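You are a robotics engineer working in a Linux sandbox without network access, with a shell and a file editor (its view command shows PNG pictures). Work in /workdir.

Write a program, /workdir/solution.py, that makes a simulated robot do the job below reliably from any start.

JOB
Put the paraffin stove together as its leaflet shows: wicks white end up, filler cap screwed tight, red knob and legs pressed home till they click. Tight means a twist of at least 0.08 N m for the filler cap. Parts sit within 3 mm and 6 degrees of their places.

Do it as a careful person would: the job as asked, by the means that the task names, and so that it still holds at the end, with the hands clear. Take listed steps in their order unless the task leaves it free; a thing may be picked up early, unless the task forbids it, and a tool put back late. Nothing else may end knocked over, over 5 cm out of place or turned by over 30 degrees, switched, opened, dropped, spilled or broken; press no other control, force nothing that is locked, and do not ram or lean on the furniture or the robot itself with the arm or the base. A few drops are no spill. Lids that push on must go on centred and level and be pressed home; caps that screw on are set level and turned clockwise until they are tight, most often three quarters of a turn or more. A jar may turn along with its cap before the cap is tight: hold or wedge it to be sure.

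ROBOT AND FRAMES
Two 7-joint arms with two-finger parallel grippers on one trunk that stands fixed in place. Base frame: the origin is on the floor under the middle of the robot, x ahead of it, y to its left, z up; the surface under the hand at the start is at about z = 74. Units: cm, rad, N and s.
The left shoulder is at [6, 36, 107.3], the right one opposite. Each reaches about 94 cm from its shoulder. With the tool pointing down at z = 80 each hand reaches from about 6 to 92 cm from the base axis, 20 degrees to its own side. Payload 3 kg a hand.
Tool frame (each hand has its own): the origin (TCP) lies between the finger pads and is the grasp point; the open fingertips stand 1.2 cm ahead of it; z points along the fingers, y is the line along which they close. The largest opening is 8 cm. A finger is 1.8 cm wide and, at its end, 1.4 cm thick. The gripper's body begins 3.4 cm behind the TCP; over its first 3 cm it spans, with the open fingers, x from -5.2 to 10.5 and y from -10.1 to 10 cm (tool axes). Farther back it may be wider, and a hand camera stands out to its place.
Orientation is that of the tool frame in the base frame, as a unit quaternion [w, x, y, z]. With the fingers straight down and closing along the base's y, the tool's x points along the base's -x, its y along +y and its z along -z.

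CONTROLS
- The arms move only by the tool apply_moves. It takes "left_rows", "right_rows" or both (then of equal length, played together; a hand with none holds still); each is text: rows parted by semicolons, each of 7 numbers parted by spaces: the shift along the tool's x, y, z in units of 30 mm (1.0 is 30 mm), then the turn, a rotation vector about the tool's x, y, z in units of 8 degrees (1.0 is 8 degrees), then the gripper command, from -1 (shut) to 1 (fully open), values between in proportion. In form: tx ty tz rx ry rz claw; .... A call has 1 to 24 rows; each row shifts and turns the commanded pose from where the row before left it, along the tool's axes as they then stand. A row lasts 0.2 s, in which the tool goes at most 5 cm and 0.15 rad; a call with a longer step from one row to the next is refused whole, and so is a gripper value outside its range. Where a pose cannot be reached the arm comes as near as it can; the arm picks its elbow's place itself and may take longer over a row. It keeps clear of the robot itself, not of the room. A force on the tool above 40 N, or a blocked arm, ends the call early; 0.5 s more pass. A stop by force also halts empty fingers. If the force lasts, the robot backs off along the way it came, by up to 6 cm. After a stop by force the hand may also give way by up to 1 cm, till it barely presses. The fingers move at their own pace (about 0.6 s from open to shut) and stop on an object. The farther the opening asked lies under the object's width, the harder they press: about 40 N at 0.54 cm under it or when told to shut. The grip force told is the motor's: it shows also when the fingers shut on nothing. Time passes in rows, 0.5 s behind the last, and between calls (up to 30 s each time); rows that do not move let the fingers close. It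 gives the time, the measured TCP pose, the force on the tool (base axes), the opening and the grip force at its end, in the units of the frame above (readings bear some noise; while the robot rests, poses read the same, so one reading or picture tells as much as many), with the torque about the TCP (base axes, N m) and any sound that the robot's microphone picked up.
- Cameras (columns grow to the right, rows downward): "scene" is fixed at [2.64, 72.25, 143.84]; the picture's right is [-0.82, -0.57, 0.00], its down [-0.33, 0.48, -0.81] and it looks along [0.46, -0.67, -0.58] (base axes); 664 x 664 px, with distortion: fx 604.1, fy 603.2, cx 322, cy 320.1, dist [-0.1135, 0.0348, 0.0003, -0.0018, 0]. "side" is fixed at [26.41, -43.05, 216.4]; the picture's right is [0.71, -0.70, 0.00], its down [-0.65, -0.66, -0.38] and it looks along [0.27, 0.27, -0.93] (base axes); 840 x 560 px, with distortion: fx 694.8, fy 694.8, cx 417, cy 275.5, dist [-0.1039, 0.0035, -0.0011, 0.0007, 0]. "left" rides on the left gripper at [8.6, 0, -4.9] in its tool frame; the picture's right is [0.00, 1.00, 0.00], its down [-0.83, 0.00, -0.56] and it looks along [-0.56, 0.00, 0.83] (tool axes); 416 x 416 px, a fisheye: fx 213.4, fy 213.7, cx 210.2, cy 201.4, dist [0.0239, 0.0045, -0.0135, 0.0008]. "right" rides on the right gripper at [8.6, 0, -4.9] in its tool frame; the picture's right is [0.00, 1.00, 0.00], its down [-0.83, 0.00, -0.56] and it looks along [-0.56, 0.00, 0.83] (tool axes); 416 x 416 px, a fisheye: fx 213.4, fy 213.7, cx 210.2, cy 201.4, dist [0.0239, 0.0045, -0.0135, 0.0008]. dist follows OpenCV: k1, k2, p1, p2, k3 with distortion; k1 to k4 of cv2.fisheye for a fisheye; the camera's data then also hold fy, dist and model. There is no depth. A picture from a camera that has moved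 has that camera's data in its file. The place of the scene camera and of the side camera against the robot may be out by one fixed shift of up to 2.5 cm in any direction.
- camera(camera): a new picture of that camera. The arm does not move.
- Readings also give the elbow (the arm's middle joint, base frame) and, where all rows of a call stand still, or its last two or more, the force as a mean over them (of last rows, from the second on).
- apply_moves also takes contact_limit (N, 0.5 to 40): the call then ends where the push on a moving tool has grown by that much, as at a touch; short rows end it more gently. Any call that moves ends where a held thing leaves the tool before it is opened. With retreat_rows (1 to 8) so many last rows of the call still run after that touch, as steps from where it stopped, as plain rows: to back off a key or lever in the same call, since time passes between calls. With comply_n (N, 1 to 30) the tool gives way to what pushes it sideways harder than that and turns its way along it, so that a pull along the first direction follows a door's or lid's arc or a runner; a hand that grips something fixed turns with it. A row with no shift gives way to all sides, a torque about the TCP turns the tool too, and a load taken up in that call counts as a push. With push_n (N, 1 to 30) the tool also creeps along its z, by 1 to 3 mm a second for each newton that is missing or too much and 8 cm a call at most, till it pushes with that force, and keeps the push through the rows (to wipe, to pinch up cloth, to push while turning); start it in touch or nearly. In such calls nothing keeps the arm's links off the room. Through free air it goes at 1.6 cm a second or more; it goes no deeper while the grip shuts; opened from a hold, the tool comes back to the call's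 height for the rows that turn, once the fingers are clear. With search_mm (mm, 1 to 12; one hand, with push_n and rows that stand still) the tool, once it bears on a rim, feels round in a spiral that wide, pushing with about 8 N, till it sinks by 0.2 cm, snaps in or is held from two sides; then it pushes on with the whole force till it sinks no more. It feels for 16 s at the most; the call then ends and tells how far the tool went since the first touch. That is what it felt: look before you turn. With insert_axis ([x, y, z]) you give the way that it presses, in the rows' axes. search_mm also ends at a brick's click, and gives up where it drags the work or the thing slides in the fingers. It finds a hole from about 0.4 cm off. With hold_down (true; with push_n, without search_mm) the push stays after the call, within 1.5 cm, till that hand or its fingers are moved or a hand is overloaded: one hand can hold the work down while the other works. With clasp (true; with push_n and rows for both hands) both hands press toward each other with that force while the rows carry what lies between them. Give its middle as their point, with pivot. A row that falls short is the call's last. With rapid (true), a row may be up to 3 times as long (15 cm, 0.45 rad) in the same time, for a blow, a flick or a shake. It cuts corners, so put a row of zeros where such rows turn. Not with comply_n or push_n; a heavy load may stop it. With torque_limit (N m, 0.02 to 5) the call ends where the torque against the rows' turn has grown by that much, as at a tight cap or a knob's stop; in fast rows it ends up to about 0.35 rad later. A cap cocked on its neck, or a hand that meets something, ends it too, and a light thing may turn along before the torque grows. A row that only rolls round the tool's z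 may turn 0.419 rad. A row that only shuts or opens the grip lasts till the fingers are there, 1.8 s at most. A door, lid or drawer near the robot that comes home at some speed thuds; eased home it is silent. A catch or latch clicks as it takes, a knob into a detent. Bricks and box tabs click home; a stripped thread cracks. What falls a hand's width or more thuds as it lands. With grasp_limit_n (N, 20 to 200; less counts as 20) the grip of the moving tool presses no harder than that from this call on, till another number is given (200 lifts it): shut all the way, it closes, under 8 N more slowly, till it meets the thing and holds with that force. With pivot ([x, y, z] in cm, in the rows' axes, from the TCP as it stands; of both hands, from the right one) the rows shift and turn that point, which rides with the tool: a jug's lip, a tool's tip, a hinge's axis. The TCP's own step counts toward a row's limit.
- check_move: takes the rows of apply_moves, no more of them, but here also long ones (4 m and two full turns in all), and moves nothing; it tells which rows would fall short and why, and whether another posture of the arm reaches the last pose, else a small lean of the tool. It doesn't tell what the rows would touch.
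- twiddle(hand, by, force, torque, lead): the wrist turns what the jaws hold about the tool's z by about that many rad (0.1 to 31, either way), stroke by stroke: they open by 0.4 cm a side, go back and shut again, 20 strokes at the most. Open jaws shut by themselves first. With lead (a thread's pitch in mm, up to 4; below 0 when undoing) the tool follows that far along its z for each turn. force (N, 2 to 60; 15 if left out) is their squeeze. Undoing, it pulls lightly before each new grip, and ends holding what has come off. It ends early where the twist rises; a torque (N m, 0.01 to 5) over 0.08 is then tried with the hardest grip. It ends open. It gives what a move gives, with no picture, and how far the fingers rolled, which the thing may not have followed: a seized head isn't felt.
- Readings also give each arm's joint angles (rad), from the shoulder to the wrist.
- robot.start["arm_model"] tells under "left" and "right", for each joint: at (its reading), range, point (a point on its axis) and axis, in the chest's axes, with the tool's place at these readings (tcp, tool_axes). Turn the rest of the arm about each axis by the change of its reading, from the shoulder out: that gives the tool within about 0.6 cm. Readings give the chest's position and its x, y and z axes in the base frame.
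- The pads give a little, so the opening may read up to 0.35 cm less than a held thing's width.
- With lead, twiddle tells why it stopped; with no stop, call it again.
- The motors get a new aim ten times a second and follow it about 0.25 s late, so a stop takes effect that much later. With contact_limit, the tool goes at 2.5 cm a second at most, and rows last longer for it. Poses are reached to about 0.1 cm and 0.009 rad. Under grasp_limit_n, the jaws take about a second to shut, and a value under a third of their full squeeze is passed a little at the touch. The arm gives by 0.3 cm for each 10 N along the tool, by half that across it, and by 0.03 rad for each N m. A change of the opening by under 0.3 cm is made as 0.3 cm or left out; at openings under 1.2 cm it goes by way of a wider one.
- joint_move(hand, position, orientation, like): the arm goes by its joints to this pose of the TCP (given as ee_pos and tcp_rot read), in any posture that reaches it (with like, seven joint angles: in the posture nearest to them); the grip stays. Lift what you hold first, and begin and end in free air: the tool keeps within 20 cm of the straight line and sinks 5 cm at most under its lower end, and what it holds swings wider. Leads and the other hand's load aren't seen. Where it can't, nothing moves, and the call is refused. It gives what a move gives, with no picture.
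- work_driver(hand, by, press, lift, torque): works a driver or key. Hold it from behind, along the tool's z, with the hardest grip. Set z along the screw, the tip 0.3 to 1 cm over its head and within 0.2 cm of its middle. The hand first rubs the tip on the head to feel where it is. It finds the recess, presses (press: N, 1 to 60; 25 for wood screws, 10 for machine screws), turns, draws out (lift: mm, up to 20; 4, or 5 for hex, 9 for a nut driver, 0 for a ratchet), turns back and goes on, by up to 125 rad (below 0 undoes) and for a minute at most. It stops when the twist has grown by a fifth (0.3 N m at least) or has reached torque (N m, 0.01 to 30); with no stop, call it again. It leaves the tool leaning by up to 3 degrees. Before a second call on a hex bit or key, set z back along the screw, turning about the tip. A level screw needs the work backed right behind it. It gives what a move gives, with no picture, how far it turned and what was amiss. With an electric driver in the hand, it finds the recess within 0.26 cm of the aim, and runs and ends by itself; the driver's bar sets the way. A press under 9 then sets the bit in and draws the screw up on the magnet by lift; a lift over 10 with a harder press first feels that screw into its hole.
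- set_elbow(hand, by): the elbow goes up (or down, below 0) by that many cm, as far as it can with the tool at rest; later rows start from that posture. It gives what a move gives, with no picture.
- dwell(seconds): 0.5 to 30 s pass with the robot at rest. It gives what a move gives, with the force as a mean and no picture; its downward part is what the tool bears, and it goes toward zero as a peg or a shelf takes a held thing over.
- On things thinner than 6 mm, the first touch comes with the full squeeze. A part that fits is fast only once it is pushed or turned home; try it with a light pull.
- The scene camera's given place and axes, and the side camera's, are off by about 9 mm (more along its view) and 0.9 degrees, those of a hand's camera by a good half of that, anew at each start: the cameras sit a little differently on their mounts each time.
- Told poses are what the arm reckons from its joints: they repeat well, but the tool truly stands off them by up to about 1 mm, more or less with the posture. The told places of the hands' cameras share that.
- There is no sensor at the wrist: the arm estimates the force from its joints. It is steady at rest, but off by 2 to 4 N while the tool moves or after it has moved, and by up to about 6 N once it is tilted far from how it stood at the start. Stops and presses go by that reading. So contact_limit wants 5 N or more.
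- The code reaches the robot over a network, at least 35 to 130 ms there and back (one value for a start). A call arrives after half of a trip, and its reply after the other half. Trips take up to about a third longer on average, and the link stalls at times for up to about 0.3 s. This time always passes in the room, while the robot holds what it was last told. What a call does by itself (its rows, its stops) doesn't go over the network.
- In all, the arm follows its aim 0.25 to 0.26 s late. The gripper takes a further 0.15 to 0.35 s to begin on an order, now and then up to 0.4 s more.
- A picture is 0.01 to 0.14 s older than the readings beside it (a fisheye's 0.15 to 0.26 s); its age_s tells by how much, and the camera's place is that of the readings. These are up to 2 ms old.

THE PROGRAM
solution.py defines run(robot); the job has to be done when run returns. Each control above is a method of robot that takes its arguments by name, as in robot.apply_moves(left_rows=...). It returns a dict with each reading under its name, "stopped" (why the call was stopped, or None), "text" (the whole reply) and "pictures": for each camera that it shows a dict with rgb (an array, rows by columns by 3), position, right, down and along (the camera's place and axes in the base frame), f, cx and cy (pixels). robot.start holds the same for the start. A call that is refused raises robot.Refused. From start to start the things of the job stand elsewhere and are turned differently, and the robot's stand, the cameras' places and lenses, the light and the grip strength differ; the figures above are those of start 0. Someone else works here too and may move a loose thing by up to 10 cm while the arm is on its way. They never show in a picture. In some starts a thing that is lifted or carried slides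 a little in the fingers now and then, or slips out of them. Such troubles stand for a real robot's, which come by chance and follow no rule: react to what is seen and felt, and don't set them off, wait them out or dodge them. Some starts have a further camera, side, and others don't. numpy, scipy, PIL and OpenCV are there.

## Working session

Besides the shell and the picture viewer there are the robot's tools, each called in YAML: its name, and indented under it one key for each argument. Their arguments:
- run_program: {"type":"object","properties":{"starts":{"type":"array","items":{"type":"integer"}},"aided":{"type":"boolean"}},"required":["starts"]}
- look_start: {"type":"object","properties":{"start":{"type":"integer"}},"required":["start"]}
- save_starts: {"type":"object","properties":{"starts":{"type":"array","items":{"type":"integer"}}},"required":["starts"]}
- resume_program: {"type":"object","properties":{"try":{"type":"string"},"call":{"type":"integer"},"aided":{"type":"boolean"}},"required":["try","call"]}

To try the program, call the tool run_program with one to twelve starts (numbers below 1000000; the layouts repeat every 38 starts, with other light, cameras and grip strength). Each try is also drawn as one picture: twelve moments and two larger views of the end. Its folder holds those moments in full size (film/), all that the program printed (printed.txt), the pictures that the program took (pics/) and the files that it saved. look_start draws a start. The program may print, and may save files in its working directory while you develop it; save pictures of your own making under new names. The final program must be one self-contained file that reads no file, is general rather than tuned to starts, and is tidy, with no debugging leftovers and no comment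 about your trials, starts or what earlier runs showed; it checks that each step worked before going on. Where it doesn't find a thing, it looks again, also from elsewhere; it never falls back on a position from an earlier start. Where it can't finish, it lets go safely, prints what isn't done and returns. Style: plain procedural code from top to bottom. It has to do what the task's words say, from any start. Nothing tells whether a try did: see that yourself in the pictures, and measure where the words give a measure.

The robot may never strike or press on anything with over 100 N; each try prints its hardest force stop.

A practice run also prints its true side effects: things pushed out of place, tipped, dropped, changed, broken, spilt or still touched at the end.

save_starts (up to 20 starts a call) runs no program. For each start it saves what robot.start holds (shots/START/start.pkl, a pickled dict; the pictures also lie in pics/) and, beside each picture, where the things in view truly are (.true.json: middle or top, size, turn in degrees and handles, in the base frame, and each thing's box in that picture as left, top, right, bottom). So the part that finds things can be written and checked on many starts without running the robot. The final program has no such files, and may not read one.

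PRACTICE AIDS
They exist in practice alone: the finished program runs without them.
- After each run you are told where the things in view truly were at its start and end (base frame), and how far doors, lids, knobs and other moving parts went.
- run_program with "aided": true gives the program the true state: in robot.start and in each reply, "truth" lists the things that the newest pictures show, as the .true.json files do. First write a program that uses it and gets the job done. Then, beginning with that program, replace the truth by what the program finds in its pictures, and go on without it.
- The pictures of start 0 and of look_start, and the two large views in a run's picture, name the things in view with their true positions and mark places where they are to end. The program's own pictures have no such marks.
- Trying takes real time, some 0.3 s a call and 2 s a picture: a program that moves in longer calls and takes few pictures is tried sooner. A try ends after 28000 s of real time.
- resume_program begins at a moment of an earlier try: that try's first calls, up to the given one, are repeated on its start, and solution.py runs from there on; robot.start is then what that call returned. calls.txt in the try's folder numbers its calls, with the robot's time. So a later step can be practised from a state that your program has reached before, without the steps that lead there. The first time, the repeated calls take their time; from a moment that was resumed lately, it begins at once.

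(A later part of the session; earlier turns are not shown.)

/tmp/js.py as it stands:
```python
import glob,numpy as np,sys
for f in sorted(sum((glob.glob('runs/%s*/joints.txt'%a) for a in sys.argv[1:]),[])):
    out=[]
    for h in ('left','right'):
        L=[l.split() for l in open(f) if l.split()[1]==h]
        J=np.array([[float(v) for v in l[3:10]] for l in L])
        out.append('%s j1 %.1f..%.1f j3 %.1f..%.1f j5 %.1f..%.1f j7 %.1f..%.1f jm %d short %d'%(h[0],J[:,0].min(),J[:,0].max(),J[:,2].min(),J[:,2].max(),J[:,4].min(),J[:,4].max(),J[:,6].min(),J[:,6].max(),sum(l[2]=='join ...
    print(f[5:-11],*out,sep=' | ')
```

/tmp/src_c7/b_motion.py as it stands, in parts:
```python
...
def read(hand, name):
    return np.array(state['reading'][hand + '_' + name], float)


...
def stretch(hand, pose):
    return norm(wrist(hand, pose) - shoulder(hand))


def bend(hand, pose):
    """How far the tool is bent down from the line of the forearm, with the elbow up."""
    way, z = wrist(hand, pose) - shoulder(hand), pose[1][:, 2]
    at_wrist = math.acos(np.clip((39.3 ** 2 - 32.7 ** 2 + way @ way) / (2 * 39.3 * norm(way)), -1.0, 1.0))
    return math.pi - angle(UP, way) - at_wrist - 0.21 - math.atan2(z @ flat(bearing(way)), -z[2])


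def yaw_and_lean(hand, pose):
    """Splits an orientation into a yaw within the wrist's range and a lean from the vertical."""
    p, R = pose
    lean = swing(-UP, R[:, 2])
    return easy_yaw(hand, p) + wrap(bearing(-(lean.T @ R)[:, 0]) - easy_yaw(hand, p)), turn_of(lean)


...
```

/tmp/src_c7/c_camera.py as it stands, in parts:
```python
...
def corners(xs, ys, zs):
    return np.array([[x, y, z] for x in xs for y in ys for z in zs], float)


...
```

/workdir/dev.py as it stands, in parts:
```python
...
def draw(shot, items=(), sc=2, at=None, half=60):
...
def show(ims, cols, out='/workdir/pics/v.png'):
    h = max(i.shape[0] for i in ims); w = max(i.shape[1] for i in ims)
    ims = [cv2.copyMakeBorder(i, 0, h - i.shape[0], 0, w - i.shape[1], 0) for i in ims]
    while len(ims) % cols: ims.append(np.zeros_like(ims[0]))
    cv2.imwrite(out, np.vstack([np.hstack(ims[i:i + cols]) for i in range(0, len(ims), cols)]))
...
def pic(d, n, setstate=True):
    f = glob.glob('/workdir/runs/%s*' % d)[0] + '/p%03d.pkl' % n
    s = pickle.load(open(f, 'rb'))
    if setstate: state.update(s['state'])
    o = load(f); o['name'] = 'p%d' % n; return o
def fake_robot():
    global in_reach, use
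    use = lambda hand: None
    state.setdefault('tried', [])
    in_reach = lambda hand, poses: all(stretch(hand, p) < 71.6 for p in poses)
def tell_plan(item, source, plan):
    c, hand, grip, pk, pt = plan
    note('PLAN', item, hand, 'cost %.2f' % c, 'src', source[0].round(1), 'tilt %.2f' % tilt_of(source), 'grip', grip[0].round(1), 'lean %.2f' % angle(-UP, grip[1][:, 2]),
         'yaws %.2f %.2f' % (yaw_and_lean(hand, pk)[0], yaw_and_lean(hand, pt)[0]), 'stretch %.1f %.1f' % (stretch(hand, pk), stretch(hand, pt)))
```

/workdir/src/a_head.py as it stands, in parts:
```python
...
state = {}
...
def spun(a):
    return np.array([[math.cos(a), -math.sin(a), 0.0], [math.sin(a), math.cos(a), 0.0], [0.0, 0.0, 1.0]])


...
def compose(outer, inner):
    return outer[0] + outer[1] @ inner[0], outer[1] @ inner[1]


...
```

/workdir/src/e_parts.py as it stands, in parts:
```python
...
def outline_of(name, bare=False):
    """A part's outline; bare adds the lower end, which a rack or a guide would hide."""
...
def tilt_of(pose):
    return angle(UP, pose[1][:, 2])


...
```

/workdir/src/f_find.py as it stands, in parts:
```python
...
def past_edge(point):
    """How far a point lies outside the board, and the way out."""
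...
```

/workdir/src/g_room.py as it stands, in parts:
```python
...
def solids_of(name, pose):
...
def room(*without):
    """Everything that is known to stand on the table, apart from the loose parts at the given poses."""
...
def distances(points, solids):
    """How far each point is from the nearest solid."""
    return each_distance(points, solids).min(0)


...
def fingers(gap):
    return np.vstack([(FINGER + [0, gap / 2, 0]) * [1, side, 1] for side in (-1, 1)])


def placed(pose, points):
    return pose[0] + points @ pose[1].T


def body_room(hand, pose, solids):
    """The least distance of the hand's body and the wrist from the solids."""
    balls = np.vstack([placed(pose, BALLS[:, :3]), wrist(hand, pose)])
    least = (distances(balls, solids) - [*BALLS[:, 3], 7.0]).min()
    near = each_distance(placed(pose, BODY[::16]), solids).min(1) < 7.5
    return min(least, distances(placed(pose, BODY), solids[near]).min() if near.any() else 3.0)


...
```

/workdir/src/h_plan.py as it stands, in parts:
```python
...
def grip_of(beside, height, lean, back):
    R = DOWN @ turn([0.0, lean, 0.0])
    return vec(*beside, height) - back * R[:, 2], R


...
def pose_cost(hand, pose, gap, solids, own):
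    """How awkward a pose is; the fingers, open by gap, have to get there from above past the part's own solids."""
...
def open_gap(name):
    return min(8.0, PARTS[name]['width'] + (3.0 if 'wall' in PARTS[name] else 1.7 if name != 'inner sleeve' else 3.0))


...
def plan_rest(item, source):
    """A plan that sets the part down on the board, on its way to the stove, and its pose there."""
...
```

```bash
cd /workdir; python3 sm.py 037 | cut -c1-250; python3 /tmp/js.py 037; grep -c unwind runs/037*/log.txt; grep -A12 "checkpoint 1$" runs/037_start13/log.txt | cut -c1-200; sed -n '/checkpoint 15$/,$p' runs/037_start26/log.txt | grep -v unwind | cut -c1-220 | head -50
```

```text
== 037_start13 done 1
  187 p28 filler: home [-0.02 0.13 -0.03] 0.009 0.76 0.0
  371 p36 tighte: TROUBLE (('red knob', 0),) there is no way to take the red knob
  521 p49 tighte: TROUBLE (('red knob', 0),) there is no way to take the red knob
  674 p62 tighte: TROUBLE (('red knob', 0),) there is no way to take the red knob
  822 p75 tighte: TROUBLE (('red knob', 0),) there is no way to take the red knob
  965 p88 tighte: TROUBLE (('red knob', 0),) there is no way to take the red knob
== 037_start26 done 15
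  181 p28 filler: home [-0.02 0.01 -0.01] 0.003 0.72 0.0
  443 p44 wick: held [-0.11 -0. 0.26] [0. 0.01 0. ] 0.79
  448 p44 wick: spy over [([55.9, 3.5, 86.1], 0)] thought [55.97 3.54 85.88] [([54.5, 7.2, 79.1], -89.0)]
  825 p85 wick: end -1 0.0 0.083 0.4
  825 p85 wick: end -1 8.6 0.137 0.0
  835 p86 wick: end 1 0.0 0.242 0.0
  835 p86 wick: end 1 8.6 0.242 0.4
  835 p86 inner : PLAN ('inner sleeve', 0) right cost 2.08 src [ 47.51 -37.39 76.81] tilt 1.57 grip [0.71 0. 7.56] lean 1.10 yaws 1.66 1.93 stretch 39.3 66.8
  961 p103 heat s: pick heat shield [ 71.19 -33.62 74.9 ] shift [0.31 0.17 0. ] 0.42
  1129 p120 leg: TROUBLE (('leg', 2),) the leg has slipped out of the fingers
  1472 p183 leg: TROUBLE (('leg', 2),) no leg was found
  1797 p239 leg: TROUBLE (('leg', 2),) no leg was found
  2146 p302 leg: TROUBLE (('leg', 2),) no leg was found
  2535 p372 leg: TROUBLE (('leg', 2),) no leg was found
== 037_start27 done 17
  135 p23 rest: PLAN ('rest', array([57.57, 17.32, 75.2 ])) right cost 2.03 src [53.76 23.94 74.77] tilt 0.57 grip [0. 0. 1.45] lean 0.00 yaws 3.11 -0.70 stretch 63.6 66.1
  259 p32 filler: home [-0.02 -0.03 -0.06] 0.008 0.87 0.0
  971 p105 heat s: pick heat shield [ 82.02 -43.37 74.97] shift [ 0.11 0.03 -0. ] 0.39
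  988 p107 heat s: held [0.01 0.11 1.22] [-0.11 -0. 0. ] 0.53
  996 p107 heat s: spy over [([65.8, -0.8, 87.3], 1)] thought [65.95 -0.85 87.54] [([66.0, -0.8, 79.1], -93.0)]
  1063 p112 leg: search {'search_mm': 4} [0.09 0.48 0.15] the left tool went since the first touch: [-0.02, 0.54, -1.9]
  1175 p124 leg: home [-0.01 0.11 0.3 ] 0.006 0.61 0.0
== 037_start29 done 17
  185 p28 filler: home [-0.01 0.11 -0.04] 0.011 0.79 0.0
  951 p101 heat s: pick heat shield [ 64.29 -39.54 75.09] shift [ 0.34 -0.02 -0. ] 0.43
  970 p103 heat s: held [-0.05 -0. 0.42] [-0.02 -0.04 -0.01] 0.83
  978 p103 heat s: spy over [([58.2, 2.3, 88.1], 1)] thought [58.32 2.41 87.64] [([58.4, 2.4, 79.1], -88.0)]
  1027 p108 leg: tank [58.54 2.61 75.2 ] shift [ 0.21 0.21 -0.02] -0.0064 0.69
  1123 p118 leg: tank [58.37 2.38 75.21] shift [ 0.02 -0.21 -0.01] -0.0172 0.76
== 037_start30 done 17
  121 p23 : TROUBLE (('filler cap', 0),) there is no way to take the filler cap
  201 p36 : TROUBLE (('filler cap', 0),) there is no way to take the filler cap
  293 p49 rest: PLAN ('rest', array([45.69, 20.89, 75.2 ])) right cost 8.74 src [41.43 43.18 74.77] tilt 0.56 grip [0.24 0. 2.21] lean 0.30 yaws 3.82 1.75 stretch 71.3 65.9
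  433 p58 filler: home [-0.04 0.15 -0.06] 0.015 0.74 0.0
037_start13 | l j1 -0.9..0.8 j3 -0.9..0.7 j5 -0.7..0.5 j7 -2.5..1.5 jm 13 short 0 | r j1 -0.7..1.1 j3 -0.5..0.7 j5 -0.5..0.4 j7 -2.5..1.8 jm 14 short 0
037_start26 | l j1 -0.7..1.0 j3 -0.7..0.6 j5 -0.5..0.6 j7 -2.9..1.4 jm 59 short 0 | r j1 -0.7..1.0 j3 -0.3..0.6 j5 -0.9..0.8 j7 -2.7..1.6 jm 59 short 0
037_start27 | l j1 -0.7..0.9 j3 -0.4..0.5 j5 -0.5..0.4 j7 -2.9..1.5 jm 7 short 0 | r j1 -0.7..1.3 j3 -0.5..0.3 j5 -0.8..0.4 j7 -2.5..1.6 jm 7 short 0
037_start29 | l j1 -0.7..1.1 j3 -0.7..0.5 j5 -0.3..0.3 j7 -2.9..1.5 jm 11 short 0 | r j1 -0.7..0.9 j3 -0.3..0.6 j5 -0.5..0.4 j7 -2.6..1.5 jm 11 short 0
037_start30 | l j1 -0.7..1.0 j3 -0.6..0.4 j5 -0.4..0.4 j7 -2.9..1.5 jm 17 short 0 | r j1 -0.7..1.3 j3 -0.3..0.6 j5 -1.0..0.4 j7 -2.7..1.6 jm 17 short 0
runs/037_start13/log.txt:27
runs/037_start26/log.txt:118
runs/037_start27/log.txt:14
runs/037_start29/log.txt:22
runs/037_start30/log.txt:34
 341 p33 checkpoint 1
 346 p33 unwind [-0.68 -0.72  0.01  2.34  0.01  1.52 -0.66] [ 31.96 -56.01 122.03] None None
 350 p33 unwind [-0.15 -0.35 -0.03  2.11 -0.01  1.38 -2.46] [ 50.22  44.42 120.06] None None
 363 p36 stock red knob [32.7, 41.73, 75.2] t0.00 q0.64 s0.78;
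 371 p36 unwind [-0.69 -0.73  0.03  2.35  0.02  1.52 -0.68] [ 31.97  55.99 121.95] None None
 371 p36 TROUBLE (('red knob', 0),) there is no way to take the red knob 
 443 p36 unwind [ 0.88 -0.35  0.03  2.11  0.01  1.38  0.9 ] [ 33.5   -0.31 120.01] None None
 466 p41 unwind [-0.68 -0.72  0.02  2.35  0.01  1.52 -0.67] [ 31.99 -56.02 121.92] None None
 468 p41 unwind [ 0.22 -0.35  0.02  2.11  0.    1.38  0.24] [ 49.74  25.39 119.98] None None
 485 p46 tank [44.9  10.32 75.23] shift [-0.02 -0.01  0.08] -0.0073 0.8
 485 p46 stock red knob [32.7, 41.71, 75.2] t0.00 q0.77 s0.87;
 485 p46 stock wick [40.78, -7.13, 75.2] t0.00 q0.62 s0.71; [72.29, -20.95, 74.0] t0.00 q0.12 s0.69;
 485 p46 stock inner sleeve [40.55, -25.08, 75.19] t0.00 q0.72 s0.99; [71.19, -11.32, 76.82] t1.57 q0.19 s0.28;
1103 p117 checkpoint 15
1103 p117 PLAN ('leg', 2) left cost 0.64 src [45.59 46.16 75.2 ] tilt 0.00 grip [ 0.   0.  10.3] lean 0.00 yaws -0.48 -0.16 stretch 32.1 40.1
1108 p118 pick leg [45.65 46.17 75.2 ] shift [ 0.06  0.   -0.  ] 0.68
1116 p118 grip 1.12
1129 p120 TROUBLE (('leg', 2),) the leg has slipped out of the fingers 
1182 p130 tank [54.46  7.17 75.18] shift [ 0.04 -0.04 -0.03] -0.0062 0.71
1182 p130 rod leg [ 81.76 -36.07  80.02] 45 [0.52, 0.45, 0.51, 0.44, 0.49, 0.45]
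1182 p130 rod leg [58.84 50.98 77.63] 100 [0.38, 0.36, 0.29, 0.37, 0.34, 0.39]
1182 p130 rod leg [60.4  33.41 76.75] 91 [0.32, 0.4, 0.34, 0.39, 0.39, 0.34]
1182 p130 rod leg [ 82.58 -37.55  80.39] 41 [0.43, 0.4, 0.48, 0.43, 0.4, 0.42]
1182 p130 rod leg [ 88.06 -10.63  79.16] 81 [0.31, 0.31, 0.33, 0.27, 0.27, 0.27]
1182 p130 stock leg [85.8, -37.88, 75.54] t0.78 q0.40 s1.28; [86.06, -39.82, 75.65] t0.72 q0.36 s1.28;
1182 p130 stock pan support [61.42, 42.02, 75.2] t0.00 q0.80 s0.46;
1208 p133 stock leg [86.13, -26.15, 74.0] t0.00 q0.21 s0.41; [85.42, -36.98, 74.0] t0.00 q0.15 s0.47;
1252 p143 tank [54.42  7.17 75.18] shift [-0.03  0.    0.  ] 0.0005 0.7
1252 p143 rod leg [70.6  41.48 76.53] 122 [0.36, 0.34, 0.35, 0.36, 0.41, 0.37]
1252 p143 rod leg [58.84 50.65 77.38] 89 [0.31, 0.3, 0.31, 0.3, 0.27, 0.29]
1252 p143 rod leg [53.78 36.4  77.11] 102 [0.25, 0.25, 0.22, 0.31, 0.28, 0.25]
1252 p143 rod leg [ 82.88 -38.01  79.32] 157 [0.31, 0.28, 0.34, 0.33, 0.35, 0.24]
1252 p143 rod leg [49.15 38.18 81.16] 46 [0.34, 0.38, 0.37, 0.38]
1252 p143 stock leg [45.43, 40.81, 76.81] t0.81 q0.26 s1.40; [65.45, 32.84, 75.2] t0.00 q0.25 s1.39;
1252 p143 stock pan support [61.42, 42.03, 75.22] t0.00 q0.83 s0.44;
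1307 p153 tank [54.44  7.14 75.16] shift [ 0.02 -0.02 -0.03] 0.0014 0.66
1307 p153 rod leg [60.85 33.48 76.7 ] 86 [0.31, 0.29, 0.27, 0.32, 0.33, 0.35]
1307 p153 rod leg [ 83.2  -36.84  79.83] 160 [0.27, 0.3, 0.3, 0.29, 0.32, 0.25]
1307 p153 rod leg [59.66 51.27 77.61] 90 [0.31, 0.3, 0.31, 0.31, 0.33, 0.3]
1307 p153 rod leg [68.52 44.89 77.51] 102 [0.35, 0.35, 0.38, 0.36, 0.37, 0.33]
1307 p153 stock leg [64.86, 49.86, 78.79] t1.77 q0.26 s1.46; [54.59, 33.97, 76.24] t1.50 q0.23 s1.46;
1307 p153 stock pan support [61.43, 42.02, 75.2] t0.00 q0.85 s0.47;
1362 p163 tank [54.45  7.18 75.17] shift [0.01 0.04 0.02] -0.0028 0.72
1362 p163 rod leg [86.93 -9.65 78.97] 48 [0.33, 0.44, 0.44, 0.35, 0.33, 0.41]
1362 p163 rod leg [ 82.82 -36.66  80.16] 37 [0.42, 0.42, 0.47, 0.33, 0.26, 0.31]
1362 p163 rod leg [60.86 50.99 77.7 ] 89 [0.33, 0.31, 0.35, 0.34, 0.31, 0.27]
1362 p163 rod leg [ 82.82 -38.    80.44] 36 [0.44, 0.27, 0.42, 0.42, 0.44, 0.28]
1362 p163 rod leg [ 84.38 -37.27  82.12] 116 [0.15, 0.16, 0.24, 0.15, 0.16, 0.13]
1362 p163 rod leg [49.5  42.69 81.1 ] 48 [0.41, 0.42, 0.4, 0.35]
1362 p163 stock leg [86.58, -36.95, 75.11] t0.64 q0.35 s1.34; [86.18, -39.56, 75.34] t0.63 q0.32 s1.34;
1362 p163 stock pan support [61.41, 42.04, 75.21] t0.00 q0.79 s0.48;
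1417 p173 tank [54.44  7.13 75.2 ] shift [-0.01 -0.05  0.03] 0.0019 0.67
1417 p173 rod leg [69.13 40.46 78.49] 56 [0.35, 0.36, 0.33, 0.29, 0.29, 0.35]
1417 p173 rod leg [58.71 51.04 76.66] 101 [0.29, 0.29, 0.29, 0.27, 0.3, 0.28]
1417 p173 rod leg [53.87 36.71 76.99] 100 [0.22, 0.25, 0.25, 0.22, 0.25, 0.25]
1417 p173 rod leg [ 83.59 -37.4   78.78] 144 [0.39, 0.4, 0.4, 0.42, 0.42, 0.43]
1417 p173 stock leg [73.09, 43.84, 74.94] t0.97 q0.24 s1.58; [66.53, 33.46, 75.2] t0.00 q0.29 s1.09;
1417 p173 stock pan support [61.43, 42.02, 75.21] t0.00 q0.87 s0.48;
1472 p183 tank [54.46  7.17 75.18] shift [ 0.02  0.03 -0.02] 0.0019 0.71
1472 p183 rod leg [60.47 33.45 76.6 ] 90 [0.34, 0.4, 0.31, 0.38, 0.36, 0.36]
1472 p183 rod leg [ 82.39 -36.61  80.01] 42 [0.43, 0.33, 0.37, 0.34, 0.32, 0.34]
1472 p183 rod leg [69.74 45.35 76.46] 83 [0.48, 0.46, 0.49, 0.4, 0.43, 0.39]
1472 p183 rod leg [58.9  50.78 77.28] 91 [0.33, 0.27, 0.28, 0.3, 0.29, 0.33]
```

View /workdir/runs/037_start26/film.png

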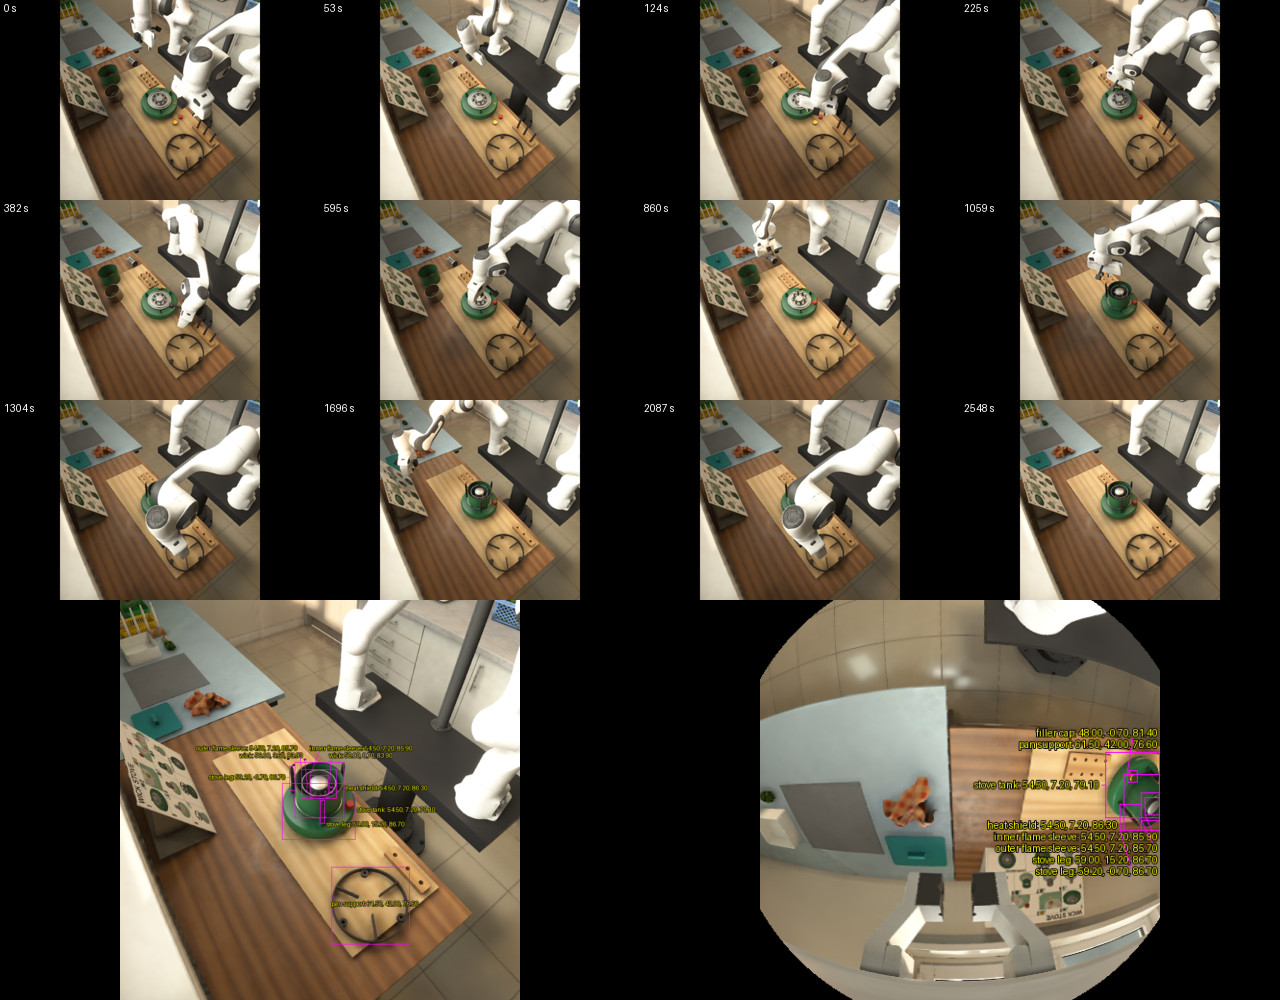

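```bash
cd /workdir && awk '$1>=1103 && $1<=1140' runs/037_start26/joints.txt | cut -c1-150; cat > /tmp/v.py <<'E'
exec(open('/workdir/dev.py').read())
d=sys.argv[1]; sc=float(sys.argv[2]); cols=int(sys.argv[3])
show([draw(pic(d,int(n)),sc=sc) for n in sys.argv[4:]],cols)
E
python3 /tmp/v.py 037_start26 1.2 3 118 119 120 121 125 126 127 129 130
```

```text
1103 left apply_moves 0.532 0.183 -0.161 2.054 0.040 0.906 -0.262 59.820 14.640 98.990 0.000 0.302 0.953 -0.001 18.500 30.100 136.910 
1105 left apply_moves 0.532 0.183 -0.161 2.054 0.040 0.906 -0.264 59.820 14.640 98.990 0.000 0.302 0.953 -0.001 18.500 30.200 136.900 
1108 left apply_moves 0.185 -0.133 -0.456 2.690 -0.110 0.576 -0.656 45.570 46.280 91.120 -0.001 0.238 0.971 0.000 9.810 39.020 139.600 
1110 left apply_moves 0.188 -0.126 -0.454 2.690 -0.105 0.569 -0.663 45.660 46.100 90.900 -0.001 0.242 0.970 0.000 9.990 38.900 139.590 
1112 left apply_moves 0.204 0.016 -0.456 2.698 0.014 0.431 -0.744 45.630 46.290 86.590 -0.001 0.238 0.971 0.000 14.520 38.010 138.800 
1114 left apply_moves 0.206 0.052 -0.445 2.700 0.056 0.396 -0.771 45.610 46.160 85.500 -0.001 0.238 0.971 0.000 15.590 37.600 138.500 
1116 left apply_moves 0.204 0.051 -0.443 2.704 0.073 0.387 -0.796 45.600 46.170 85.510 0.003 0.242 0.970 -0.002 15.590 37.600 138.500 
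1118 left apply_moves 0.195 -0.049 -0.454 2.698 -0.049 0.489 -0.696 45.590 46.170 88.450 -0.001 0.238 0.971 0.000 12.390 38.390 139.190 
1123 left apply_moves 0.386 -0.150 0.246 2.304 0.040 0.990 1.225 45.180 6.990 104.560 0.000 -0.304 0.953 0.003 8.210 32.900 139.710 
1125 left apply_moves 0.433 -0.140 0.197 2.327 0.033 0.949 0.447 45.260 7.070 103.460 0.001 0.081 0.997 -0.001 8.590 33.020 139.720 
1129 left apply_moves 0.429 -0.017 0.206 2.410 0.005 0.747 0.476 45.210 7.140 95.810 0.001 0.077 0.997 0.000 12.100 31.310 139.000 
1131 left apply_moves 0.429 -0.017 0.206 2.410 0.005 0.747 0.476 45.210 7.140 95.820 0.001 0.077 0.997 0.000 12.100 31.310 139.000 
1133 left apply_moves 0.429 -0.103 0.206 2.363 0.028 0.878 0.461 45.170 7.080 100.720 0.001 0.077 0.997 0.000 9.710 32.500 139.590 
1136 left apply_moves 0.475 -0.353 0.138 2.108 0.049 1.381 0.440 42.220 9.210 119.990 0.001 0.077 0.997 0.000 2.600 36.510 139.820 
1138 left joint_move -0.677 -0.723 0.016 2.346 0.009 1.520 -0.668 32.020 56.030 122.000 -0.001 0.001 1.000 0.001 -5.410 26.700 136.410 
```

View /workdir/pics/v.png

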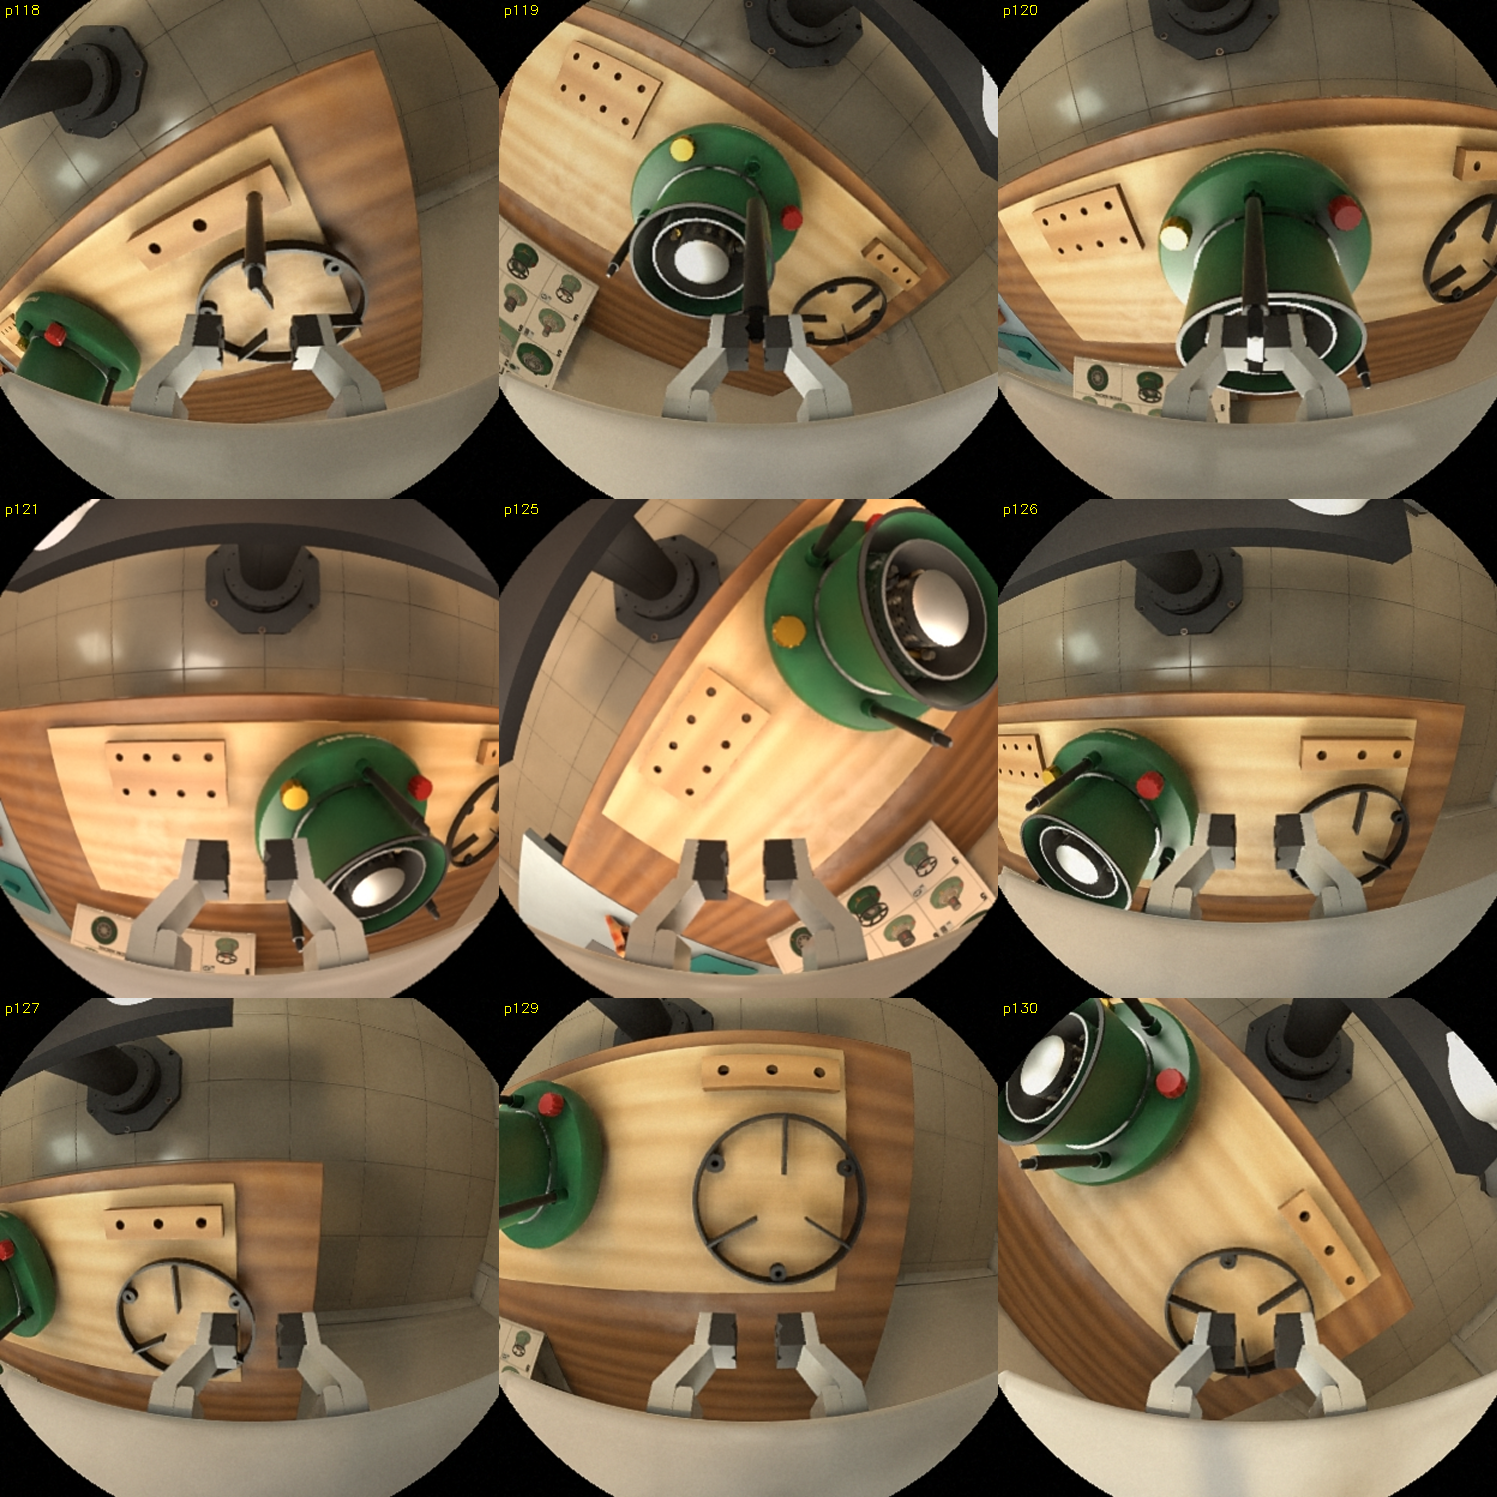

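```bash
cd /workdir; for f in runs/0[2-3]*/log.txt; do awk -v f=${f:5:11} '/ grip [0-9]/{g=$1} /PLAN/{p=$4" "$5} /TROUBLE.*(left the tool|slipped)/{print f, p, "t", $1, "after grip", $1-g, substr($0,index($0,"TROUBLE")+8,90)}' $f; done; echo; for f in runs/0[2-3]*/log.txt; do awk -v f=${f:5:11} '/PLAN/{p=$4" "$5} / held \[/{s=$0; gsub(/[][]/," ",s); split(s,a," "); if (a[6]>0.25||a[6]<-0.25) if (p !~ /heat|outer/) print f,p,$0}' $f; done | head -30; ls runs | wc -l
```

```text
022_start0/ ('filler cap', t 343 after grip 3 (('filler cap', 0),) stopped in row 8 (left hand): the held thing left the tool; the comma
023_start5/ ('rest', array([48.61, t 133 after grip 1 (('filler cap', 0),) stopped in row 7 (left hand): the held thing left the tool; the comma
024_start0/ ('rest', array([46.88, t 146 after grip 4 (('filler cap', 0),) stopped in row 7 (right hand): the held thing left the tool; the comm
026_start7/ ('leg', 0) t 1047 after grip 3 (('leg', 0),) stopped in row 4 (left hand): the held thing left the tool; the commanded po
035_start22 ('inner sleeve', t 812 after grip 4 (('inner sleeve', 0),) stopped in row 4 (right hand): the held thing left the tool; the co
035_start22 ('pan support', t 1258 after grip 1 (('pan support', 0),) stopped in row 7 (left hand): the held thing left the tool; the comm
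035_start25 ('outer sleeve', t 1007 after grip 3 (('outer sleeve', 0),) stopped in row 4 (right hand): the held thing left the tool; the co
037_start26 ('leg', 2) t 1129 after grip 13 (('leg', 2),) the leg has slipped out of the fingers 

030_start3/ ('wick', 5)  749 p76 held [ 0.41  0.   -0.26] [ 0.   -0.02  0.  ] 0.57
037_start26 ('wick', 0)  443 p44 held [-0.11 -0.    0.26] [0.   0.01 0.  ] 0.79
97
```

```bash
cd /workdir && cat src/e13.py; grep -E "stock filler|PLAN|TROUBLE|pick filler|grip|down" runs/037_start30/log.txt | head -16 | cut -c1-200; cat > /tmp/c30.py <<'E'
exec(open('/workdir/dev.py').read()); fake_robot()
for n in (23,36,49):
    s=pic('037_start30',n); state['tried']=[]
    if n==23: s0=s
    src=state['loose']['filler cap'][0]
    legs=sorted(state['loose']['leg'],key=lambda p:p[0][1])
    print('cap',src[0],'tilt',round(tilt_of(src),2),'rel',(src[0]-legs[1][0])@state['board'][1], 'edge',past_edge(src[0])[0])
    for p,t in plan_rest(('filler cap',0),src): tell_plan('rest',src,p)
show([draw(pic('037_start30',n),[(outline_of('filler cap'),src)],sc=3,at=src[0],half=90) for n in (21,22,23)],3)
E
python3 /tmp/c30.py
```

```text
def in_reach(hand, poses):
    rows = rows_through(hand, poses, 200.0, 1.1)
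    t = state['robot'].check_move(**{hand + '_rows': as_text(hand, rows)})['text']
    ok = 'every row is in reach' in t
    note('CM', hand, len(rows), [p[0].round(0).tolist() for p in poses], t.split('truth')[0][:420].replace('\n', ' | '))
    DBG['calls'] += 1
    if DBG['calls'] > 5: raise SystemExit
    return ok
  95 p20 stock filler cap [41.29, 42.94, 74.73] t0.53 q0.69 s0.95;
 121 p23 stock filler cap [41.44, 43.1, 74.77] t0.56 q0.60 s1.00;
 121 p23 TROUBLE (('filler cap', 0),) there is no way to take the filler cap 
 176 p33 stock filler cap [41.36, 43.01, 74.75] t0.55 q0.69 s0.97;
 201 p36 stock filler cap [41.43, 43.12, 74.78] t0.57 q0.63 s1.00;
 201 p36 TROUBLE (('filler cap', 0),) there is no way to take the filler cap 
 255 p46 stock filler cap [41.3, 43.08, 74.73] t0.53 q0.63 s0.84;
 279 p49 stock filler cap [41.43, 43.18, 74.77] t0.56 q0.64 s1.00;
 293 p49 PLAN ('rest', array([45.69, 20.89, 75.2 ])) right cost 8.74 src [41.43 43.18 74.77] tilt 0.56 grip [0.24 0.   2.21] lean 0.30 yaws 3.82 1.75 stretch 71.3 65.9
 308 p50 pick filler cap [41.39 43.11 74.77] shift [-0.04 -0.07 -0.  ] 0.76
 315 p50 grip 2.85
 335 p50 down [ 0.02  0.08 -0.02]
 370 p53 stock filler cap [45.63, 20.95, 75.2] t0.00 q0.61 s0.91;
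 381 p53 PLAN ('filler cap', 0) right cost 2.11 src [45.63 20.95 75.2 ] tilt 0.00 grip [0.07 0.   1.69] lean 0.30 yaws 2.02 1.22 stretch 64.6 51.8
 395 p54 pick filler cap [45.68 20.92 75.2 ] shift [ 0.05 -0.03 -0.  ] 0.71
 402 p54 grip 2.89
cap [41.285 42.935 74.732] tilt 0.53 rel [-5.22   3.142 -0.466] edge 0.8241284893431065
PLAN rest left cost 6.62 src [41.3 42.9 74.7] tilt 0.53 grip [-0.4  0.   1.8] lean 0.50 yaws 0.08 -1.75 stretch 28.6 66.7
cap [41.361 43.013 74.749] tilt 0.55 rel [-5.13   3.198 -0.45 ] edge 0.748627580581168
cap [41.304 43.08  74.733] tilt 0.53 rel [-5.2    3.332 -0.468] edge 0.8046410796699952
PLAN rest left cost 7.46 src [41.3 43.1 74.7] tilt 0.53 grip [-0.2  0.   1.9] lean 0.50 yaws 0.32 -0.87 stretch 28.5 35.2
```

View /workdir/pics/v.png

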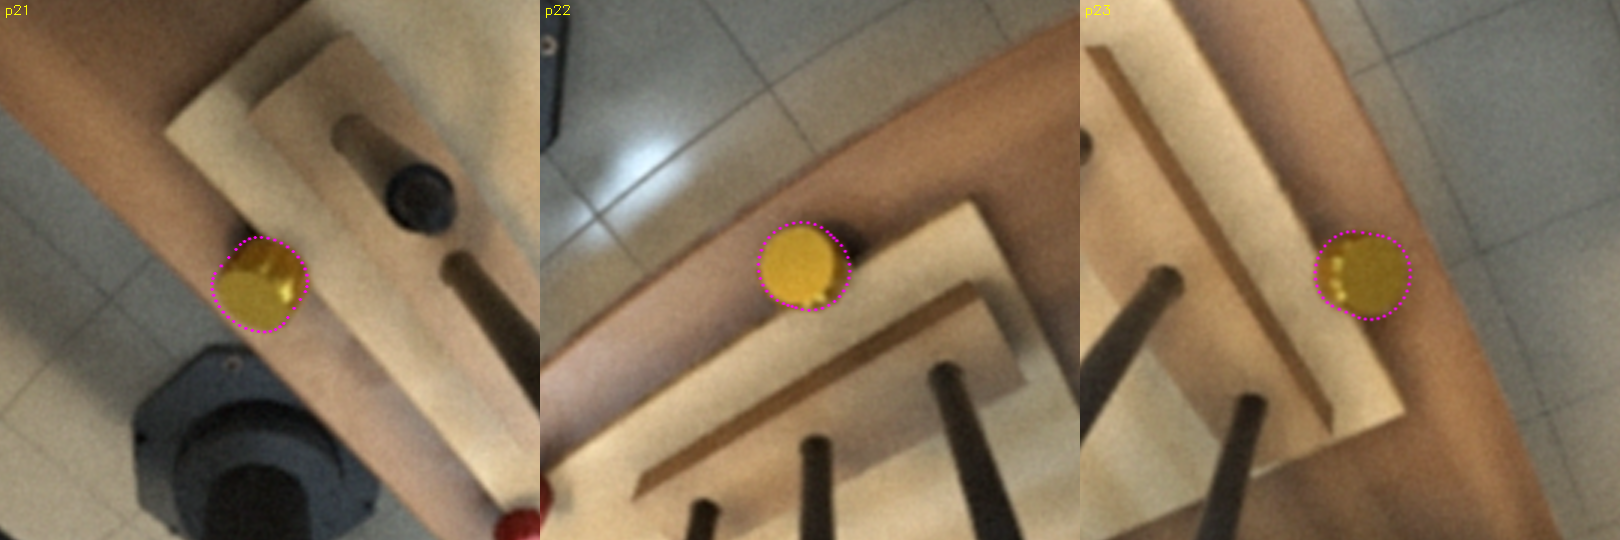

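```bash
cd /workdir && cat > /tmp/c30.py <<'E'
exec(open('/workdir/dev.py').read()); fake_robot()
s=pic('037_start30',36); state['tried']=[]
name='filler cap'
src=state['loose'][name][0]; solids=room(src); own=np.array(solids_of(name,src)); gap=open_gap(name)
print(src[1][:,2], state['board'][1][:,0])
for hand in ('left',):
  for h,back in ((1.45,0),(1.75,0),(1.75,.25),(1.75,.5)):
    for lean in (-.7,-.5,-.3,-.15,0,.15,.3,.5):
      for spin in (0,math.pi):
        pose=compose((src[0],src[1]@spun(spin)),grip_of((0,0),h,lean,back))
        inside = placed(pose, corners((-0.8, 0.8), np.linspace(-0.5, 0.5, 9) * gap, (0.9,)))
        if spin==0 or h==1.75 and back==0: print(h,back,lean,'yaw %.2f'%yaw_and_lean(hand,pose)[0],'z',pose[1][:,2].round(2),'st %.1f'%stretch(hand,pose),'bend %.2f'%bend(hand,pose),'low %.2f'%distances(placed(pose,fingers(gap)),solids).min(),
          'body %.2f'%body_room(hand,pose,solids),'ins',int(((distances(inside, solids) < 0.03) & (distances(inside, own) > 0.05)).any()),'cost %.1f'%pose_cost(hand,pose,gap,solids,own))
E
python3 /tmp/c30.py
```

```text
[-0.519  0.021  0.855] [1.    0.004 0.   ]
1.45 0 -0.7 yaw -3.18 z [-0.15  0.01 -0.99] st 31.2 bend 0.26 low 0.54 body -0.90 ins 0 cost inf
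1.45 0 -0.5 yaw -3.18 z [ 0.05 -0.   -1.  ] st 27.9 bend -0.05 low 0.39 body 0.59 ins 0 cost inf
1.45 0 -0.3 yaw -3.18 z [ 0.24 -0.01 -0.97] st 25.6 bend -0.40 low 0.17 body 0.02 ins 0 cost inf
1.45 0 -0.15 yaw -3.18 z [ 0.39 -0.02 -0.92] st 24.8 bend -0.67 low 0.05 body 0.02 ins 0 cost inf
1.45 0 0 yaw -3.18 z [ 0.52 -0.02 -0.85] st 24.8 bend -0.93 low 0.23 body 0.02 ins 0 cost inf
1.45 0 0.15 yaw -3.18 z [ 0.64 -0.03 -0.77] st 25.4 bend -1.14 low 0.44 body 0.09 ins 0 cost inf
1.45 0 0.3 yaw -3.18 z [ 0.75 -0.03 -0.66] st 25.7 bend -1.18 low 0.44 body 0.84 ins 0 cost inf
1.45 0 0.5 yaw -3.18 z [ 0.86 -0.04 -0.5 ] st 25.0 bend -1.31 low 0.30 body -0.45 ins 0 cost inf
1.75 0 -0.7 yaw -3.18 z [-0.15  0.01 -0.99] st 31.0 bend 0.27 low 0.70 body -0.68 ins 0 cost inf
1.75 0 -0.7 yaw -0.04 z [ 0.95 -0.04 -0.32] st 24.5 bend -1.61 low 0.65 body -6.71 ins 0 cost inf
1.75 0 -0.5 yaw -3.18 z [ 0.05 -0.   -1.  ] st 27.6 bend -0.05 low 0.54 body 0.46 ins 0 cost inf
1.75 0 -0.5 yaw -0.04 z [ 0.86 -0.04 -0.5 ] st 24.7 bend -1.31 low 0.46 body -4.97 ins 0 cost inf
1.75 0 -0.3 yaw -3.18 z [ 0.24 -0.01 -0.97] st 25.3 bend -0.39 low 0.33 body 0.02 ins 0 cost inf
1.75 0 -0.3 yaw -0.04 z [ 0.75 -0.03 -0.66] st 25.4 bend -1.18 low 0.60 body -2.94 ins 0 cost inf
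1.75 0 -0.15 yaw -3.18 z [ 0.39 -0.02 -0.92] st 24.5 bend -0.66 low 0.28 body 0.02 ins 0 cost inf
1.75 0 -0.15 yaw -0.04 z [ 0.64 -0.03 -0.77] st 25.1 bend -1.14 low 0.70 body -1.28 ins 0 cost inf
1.75 0 0 yaw -3.18 z [ 0.52 -0.02 -0.85] st 24.5 bend -0.93 low 0.49 body 0.02 ins 0 cost inf
1.75 0 0 yaw -0.04 z [ 0.52 -0.02 -0.85] st 24.5 bend -0.93 low 0.49 body 0.46 ins 0 cost inf
1.75 0 0.15 yaw -3.18 z [ 0.64 -0.03 -0.77] st 25.1 bend -1.14 low 0.70 body 0.17 ins 0 cost inf
1.75 0 0.15 yaw -0.04 z [ 0.39 -0.02 -0.92] st 24.5 bend -0.66 low 0.28 body 2.24 ins 0 cost inf
1.75 0 0.3 yaw -3.18 z [ 0.75 -0.03 -0.66] st 25.4 bend -1.18 low 0.60 body 1.10 ins 0 cost inf
1.75 0 0.3 yaw -0.04 z [ 0.24 -0.01 -0.97] st 25.3 bend -0.39 low 0.33 body 1.50 ins 0 cost inf
1.75 0 0.5 yaw -3.18 z [ 0.86 -0.04 -0.5 ] st 24.7 bend -1.31 low 0.46 body -0.20 ins 0 cost inf
1.75 0 0.5 yaw -0.04 z [ 0.05 -0.   -1.  ] st 27.6 bend -0.05 low 0.54 body 0.69 ins 0 cost inf
1.75 0.25 -0.7 yaw -3.18 z [-0.15  0.01 -0.99] st 30.9 bend 0.27 low 0.66 body -0.71 ins 0 cost inf
1.75 0.25 -0.5 yaw -3.18 z [ 0.05 -0.   -1.  ] st 27.5 bend -0.04 low 0.55 body 0.45 ins 0 cost inf
1.75 0.25 -0.3 yaw -3.18 z [ 0.24 -0.01 -0.97] st 25.2 bend -0.39 low 0.39 body 0.04 ins 0 cost inf
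1.75 0.25 -0.15 yaw -3.18 z [ 0.39 -0.02 -0.92] st 24.3 bend -0.66 low 0.51 body 0.02 ins 0 cost inf
1.75 0.25 0 yaw -3.18 z [ 0.52 -0.02 -0.85] st 24.3 bend -0.93 low 0.70 body 0.04 ins 0 cost inf
1.75 0.25 0.15 yaw -3.18 z [ 0.64 -0.03 -0.77] st 24.8 bend -1.14 low 0.89 body 0.28 ins 0 cost inf
1.75 0.25 0.3 yaw -3.18 z [ 0.75 -0.03 -0.66] st 25.2 bend -1.18 low 0.78 body 1.26 ins 0 cost inf
1.75 0.25 0.5 yaw -3.18 z [ 0.86 -0.04 -0.5 ] st 24.5 bend -1.31 low 0.67 body -0.07 ins 0 cost inf
1.75 0.5 -0.7 yaw -3.18 z [-0.15  0.01 -0.99] st 30.9 bend 0.28 low 0.71 body -0.74 ins 0 cost inf
1.75 0.5 -0.5 yaw -3.18 z [ 0.05 -0.   -1.  ] st 27.4 bend -0.03 low 0.56 body 0.44 ins 0 cost inf
1.75 0.5 -0.3 yaw -3.18 z [ 0.24 -0.01 -0.97] st 25.0 bend -0.38 low 0.58 body 0.03 ins 0 cost inf
1.75 0.5 -0.15 yaw -3.18 z [ 0.39 -0.02 -0.92] st 24.1 bend -0.65 low 0.75 body 0.03 ins 0 cost inf
1.75 0.5 0 yaw -3.18 z [ 0.52 -0.02 -0.85] st 24.0 bend -0.93 low 0.91 body 0.04 ins 0 cost inf
1.75 0.5 0.15 yaw -3.18 z [ 0.64 -0.03 -0.77] st 24.6 bend -1.14 low 1.05 body 0.40 ins 0 cost inf
1.75 0.5 0.3 yaw -3.18 z [ 0.75 -0.03 -0.66] st 24.9 bend -1.19 low 0.97 body 1.43 ins 0 cost inf
1.75 0.5 0.5 yaw -3.18 z [ 0.86 -0.04 -0.5 ] st 24.3 bend -1.31 low 0.89 body 0.05 ins 0 cost inf
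```

```bash
cd /workdir && for f in runs/0[2-3]*/joints.txt; do awk -v f=${f:5:11} 'BEGIN{m=9} $9<m{m=$9; l=$0} END{if (m<0.2) print f, l}' $f; done | cut -c1-170
```

```text
023_start0/ 129 left apply_moves 2.733 -0.415 -2.854 2.932 -0.086 -0.578 -0.490 42.970 36.390 78.490 0.207 0.197 0.958 -0.008 25.290 41.790 133.000 short
026_start10 128 left apply_moves -0.161 0.370 0.000 2.695 0.007 0.072 -0.956 44.650 42.330 75.450 0.002 0.383 0.924 0.001 24.910 39.130 133.810 
026_start7/ 132 left apply_moves 0.070 0.316 0.012 2.730 -0.112 0.096 -0.613 44.150 32.000 76.660 -0.001 0.392 0.920 0.003 23.600 34.690 134.810 
026_start8/ 130 left apply_moves 0.447 0.374 0.047 2.590 -0.113 0.175 -0.735 43.370 14.730 76.760 0.002 0.620 0.785 0.002 23.100 27.300 133.680 
028_start3/ 168 left apply_moves 1.543 0.747 -0.848 2.482 0.300 0.113 1.644 50.110 15.550 77.820 0.244 -0.503 0.828 0.041 12.910 10.690 126.810 
029_start22 147 left apply_moves 1.864 0.876 -0.901 2.466 0.374 0.162 1.372 44.760 7.720 77.050 0.281 -0.281 0.913 0.086 4.190 7.790 123.600 
029_start3/ 200 right apply_moves 0.457 0.459 -0.222 2.379 -0.354 0.049 -0.476 58.500 -22.150 80.260 0.112 -0.517 0.844 -0.092 25.790 -28.290 132.090 
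030_start3/ 203 right apply_moves 0.476 0.457 -0.230 2.384 -0.293 0.047 -0.471 58.430 -22.070 80.260 0.114 -0.493 0.858 -0.087 25.700 -27.990 132.110 
031_start11 141 left apply_moves 0.134 0.304 -0.019 2.738 0.070 0.096 -1.307 44.000 32.220 76.910 0.001 0.626 0.780 0.000 23.200 33.800 135.000 
031_start7/ 139 left apply_moves 0.038 0.297 0.044 2.728 -0.087 0.122 -0.723 44.210 32.040 77.160 -0.003 0.430 0.903 -0.002 23.110 35.000 135.080 
032_start7/ 140 left apply_moves 0.079 0.318 0.012 2.726 -0.065 0.101 -0.689 44.170 31.990 76.610 -0.002 0.409 0.912 0.001 23.600 34.490 134.800 
035_start24 357 left apply_moves -0.141 0.457 0.033 2.480 -0.213 0.056 -2.948 54.720 39.400 76.900 -0.003 0.996 0.047 0.075 27.180 38.700 132.000 
```

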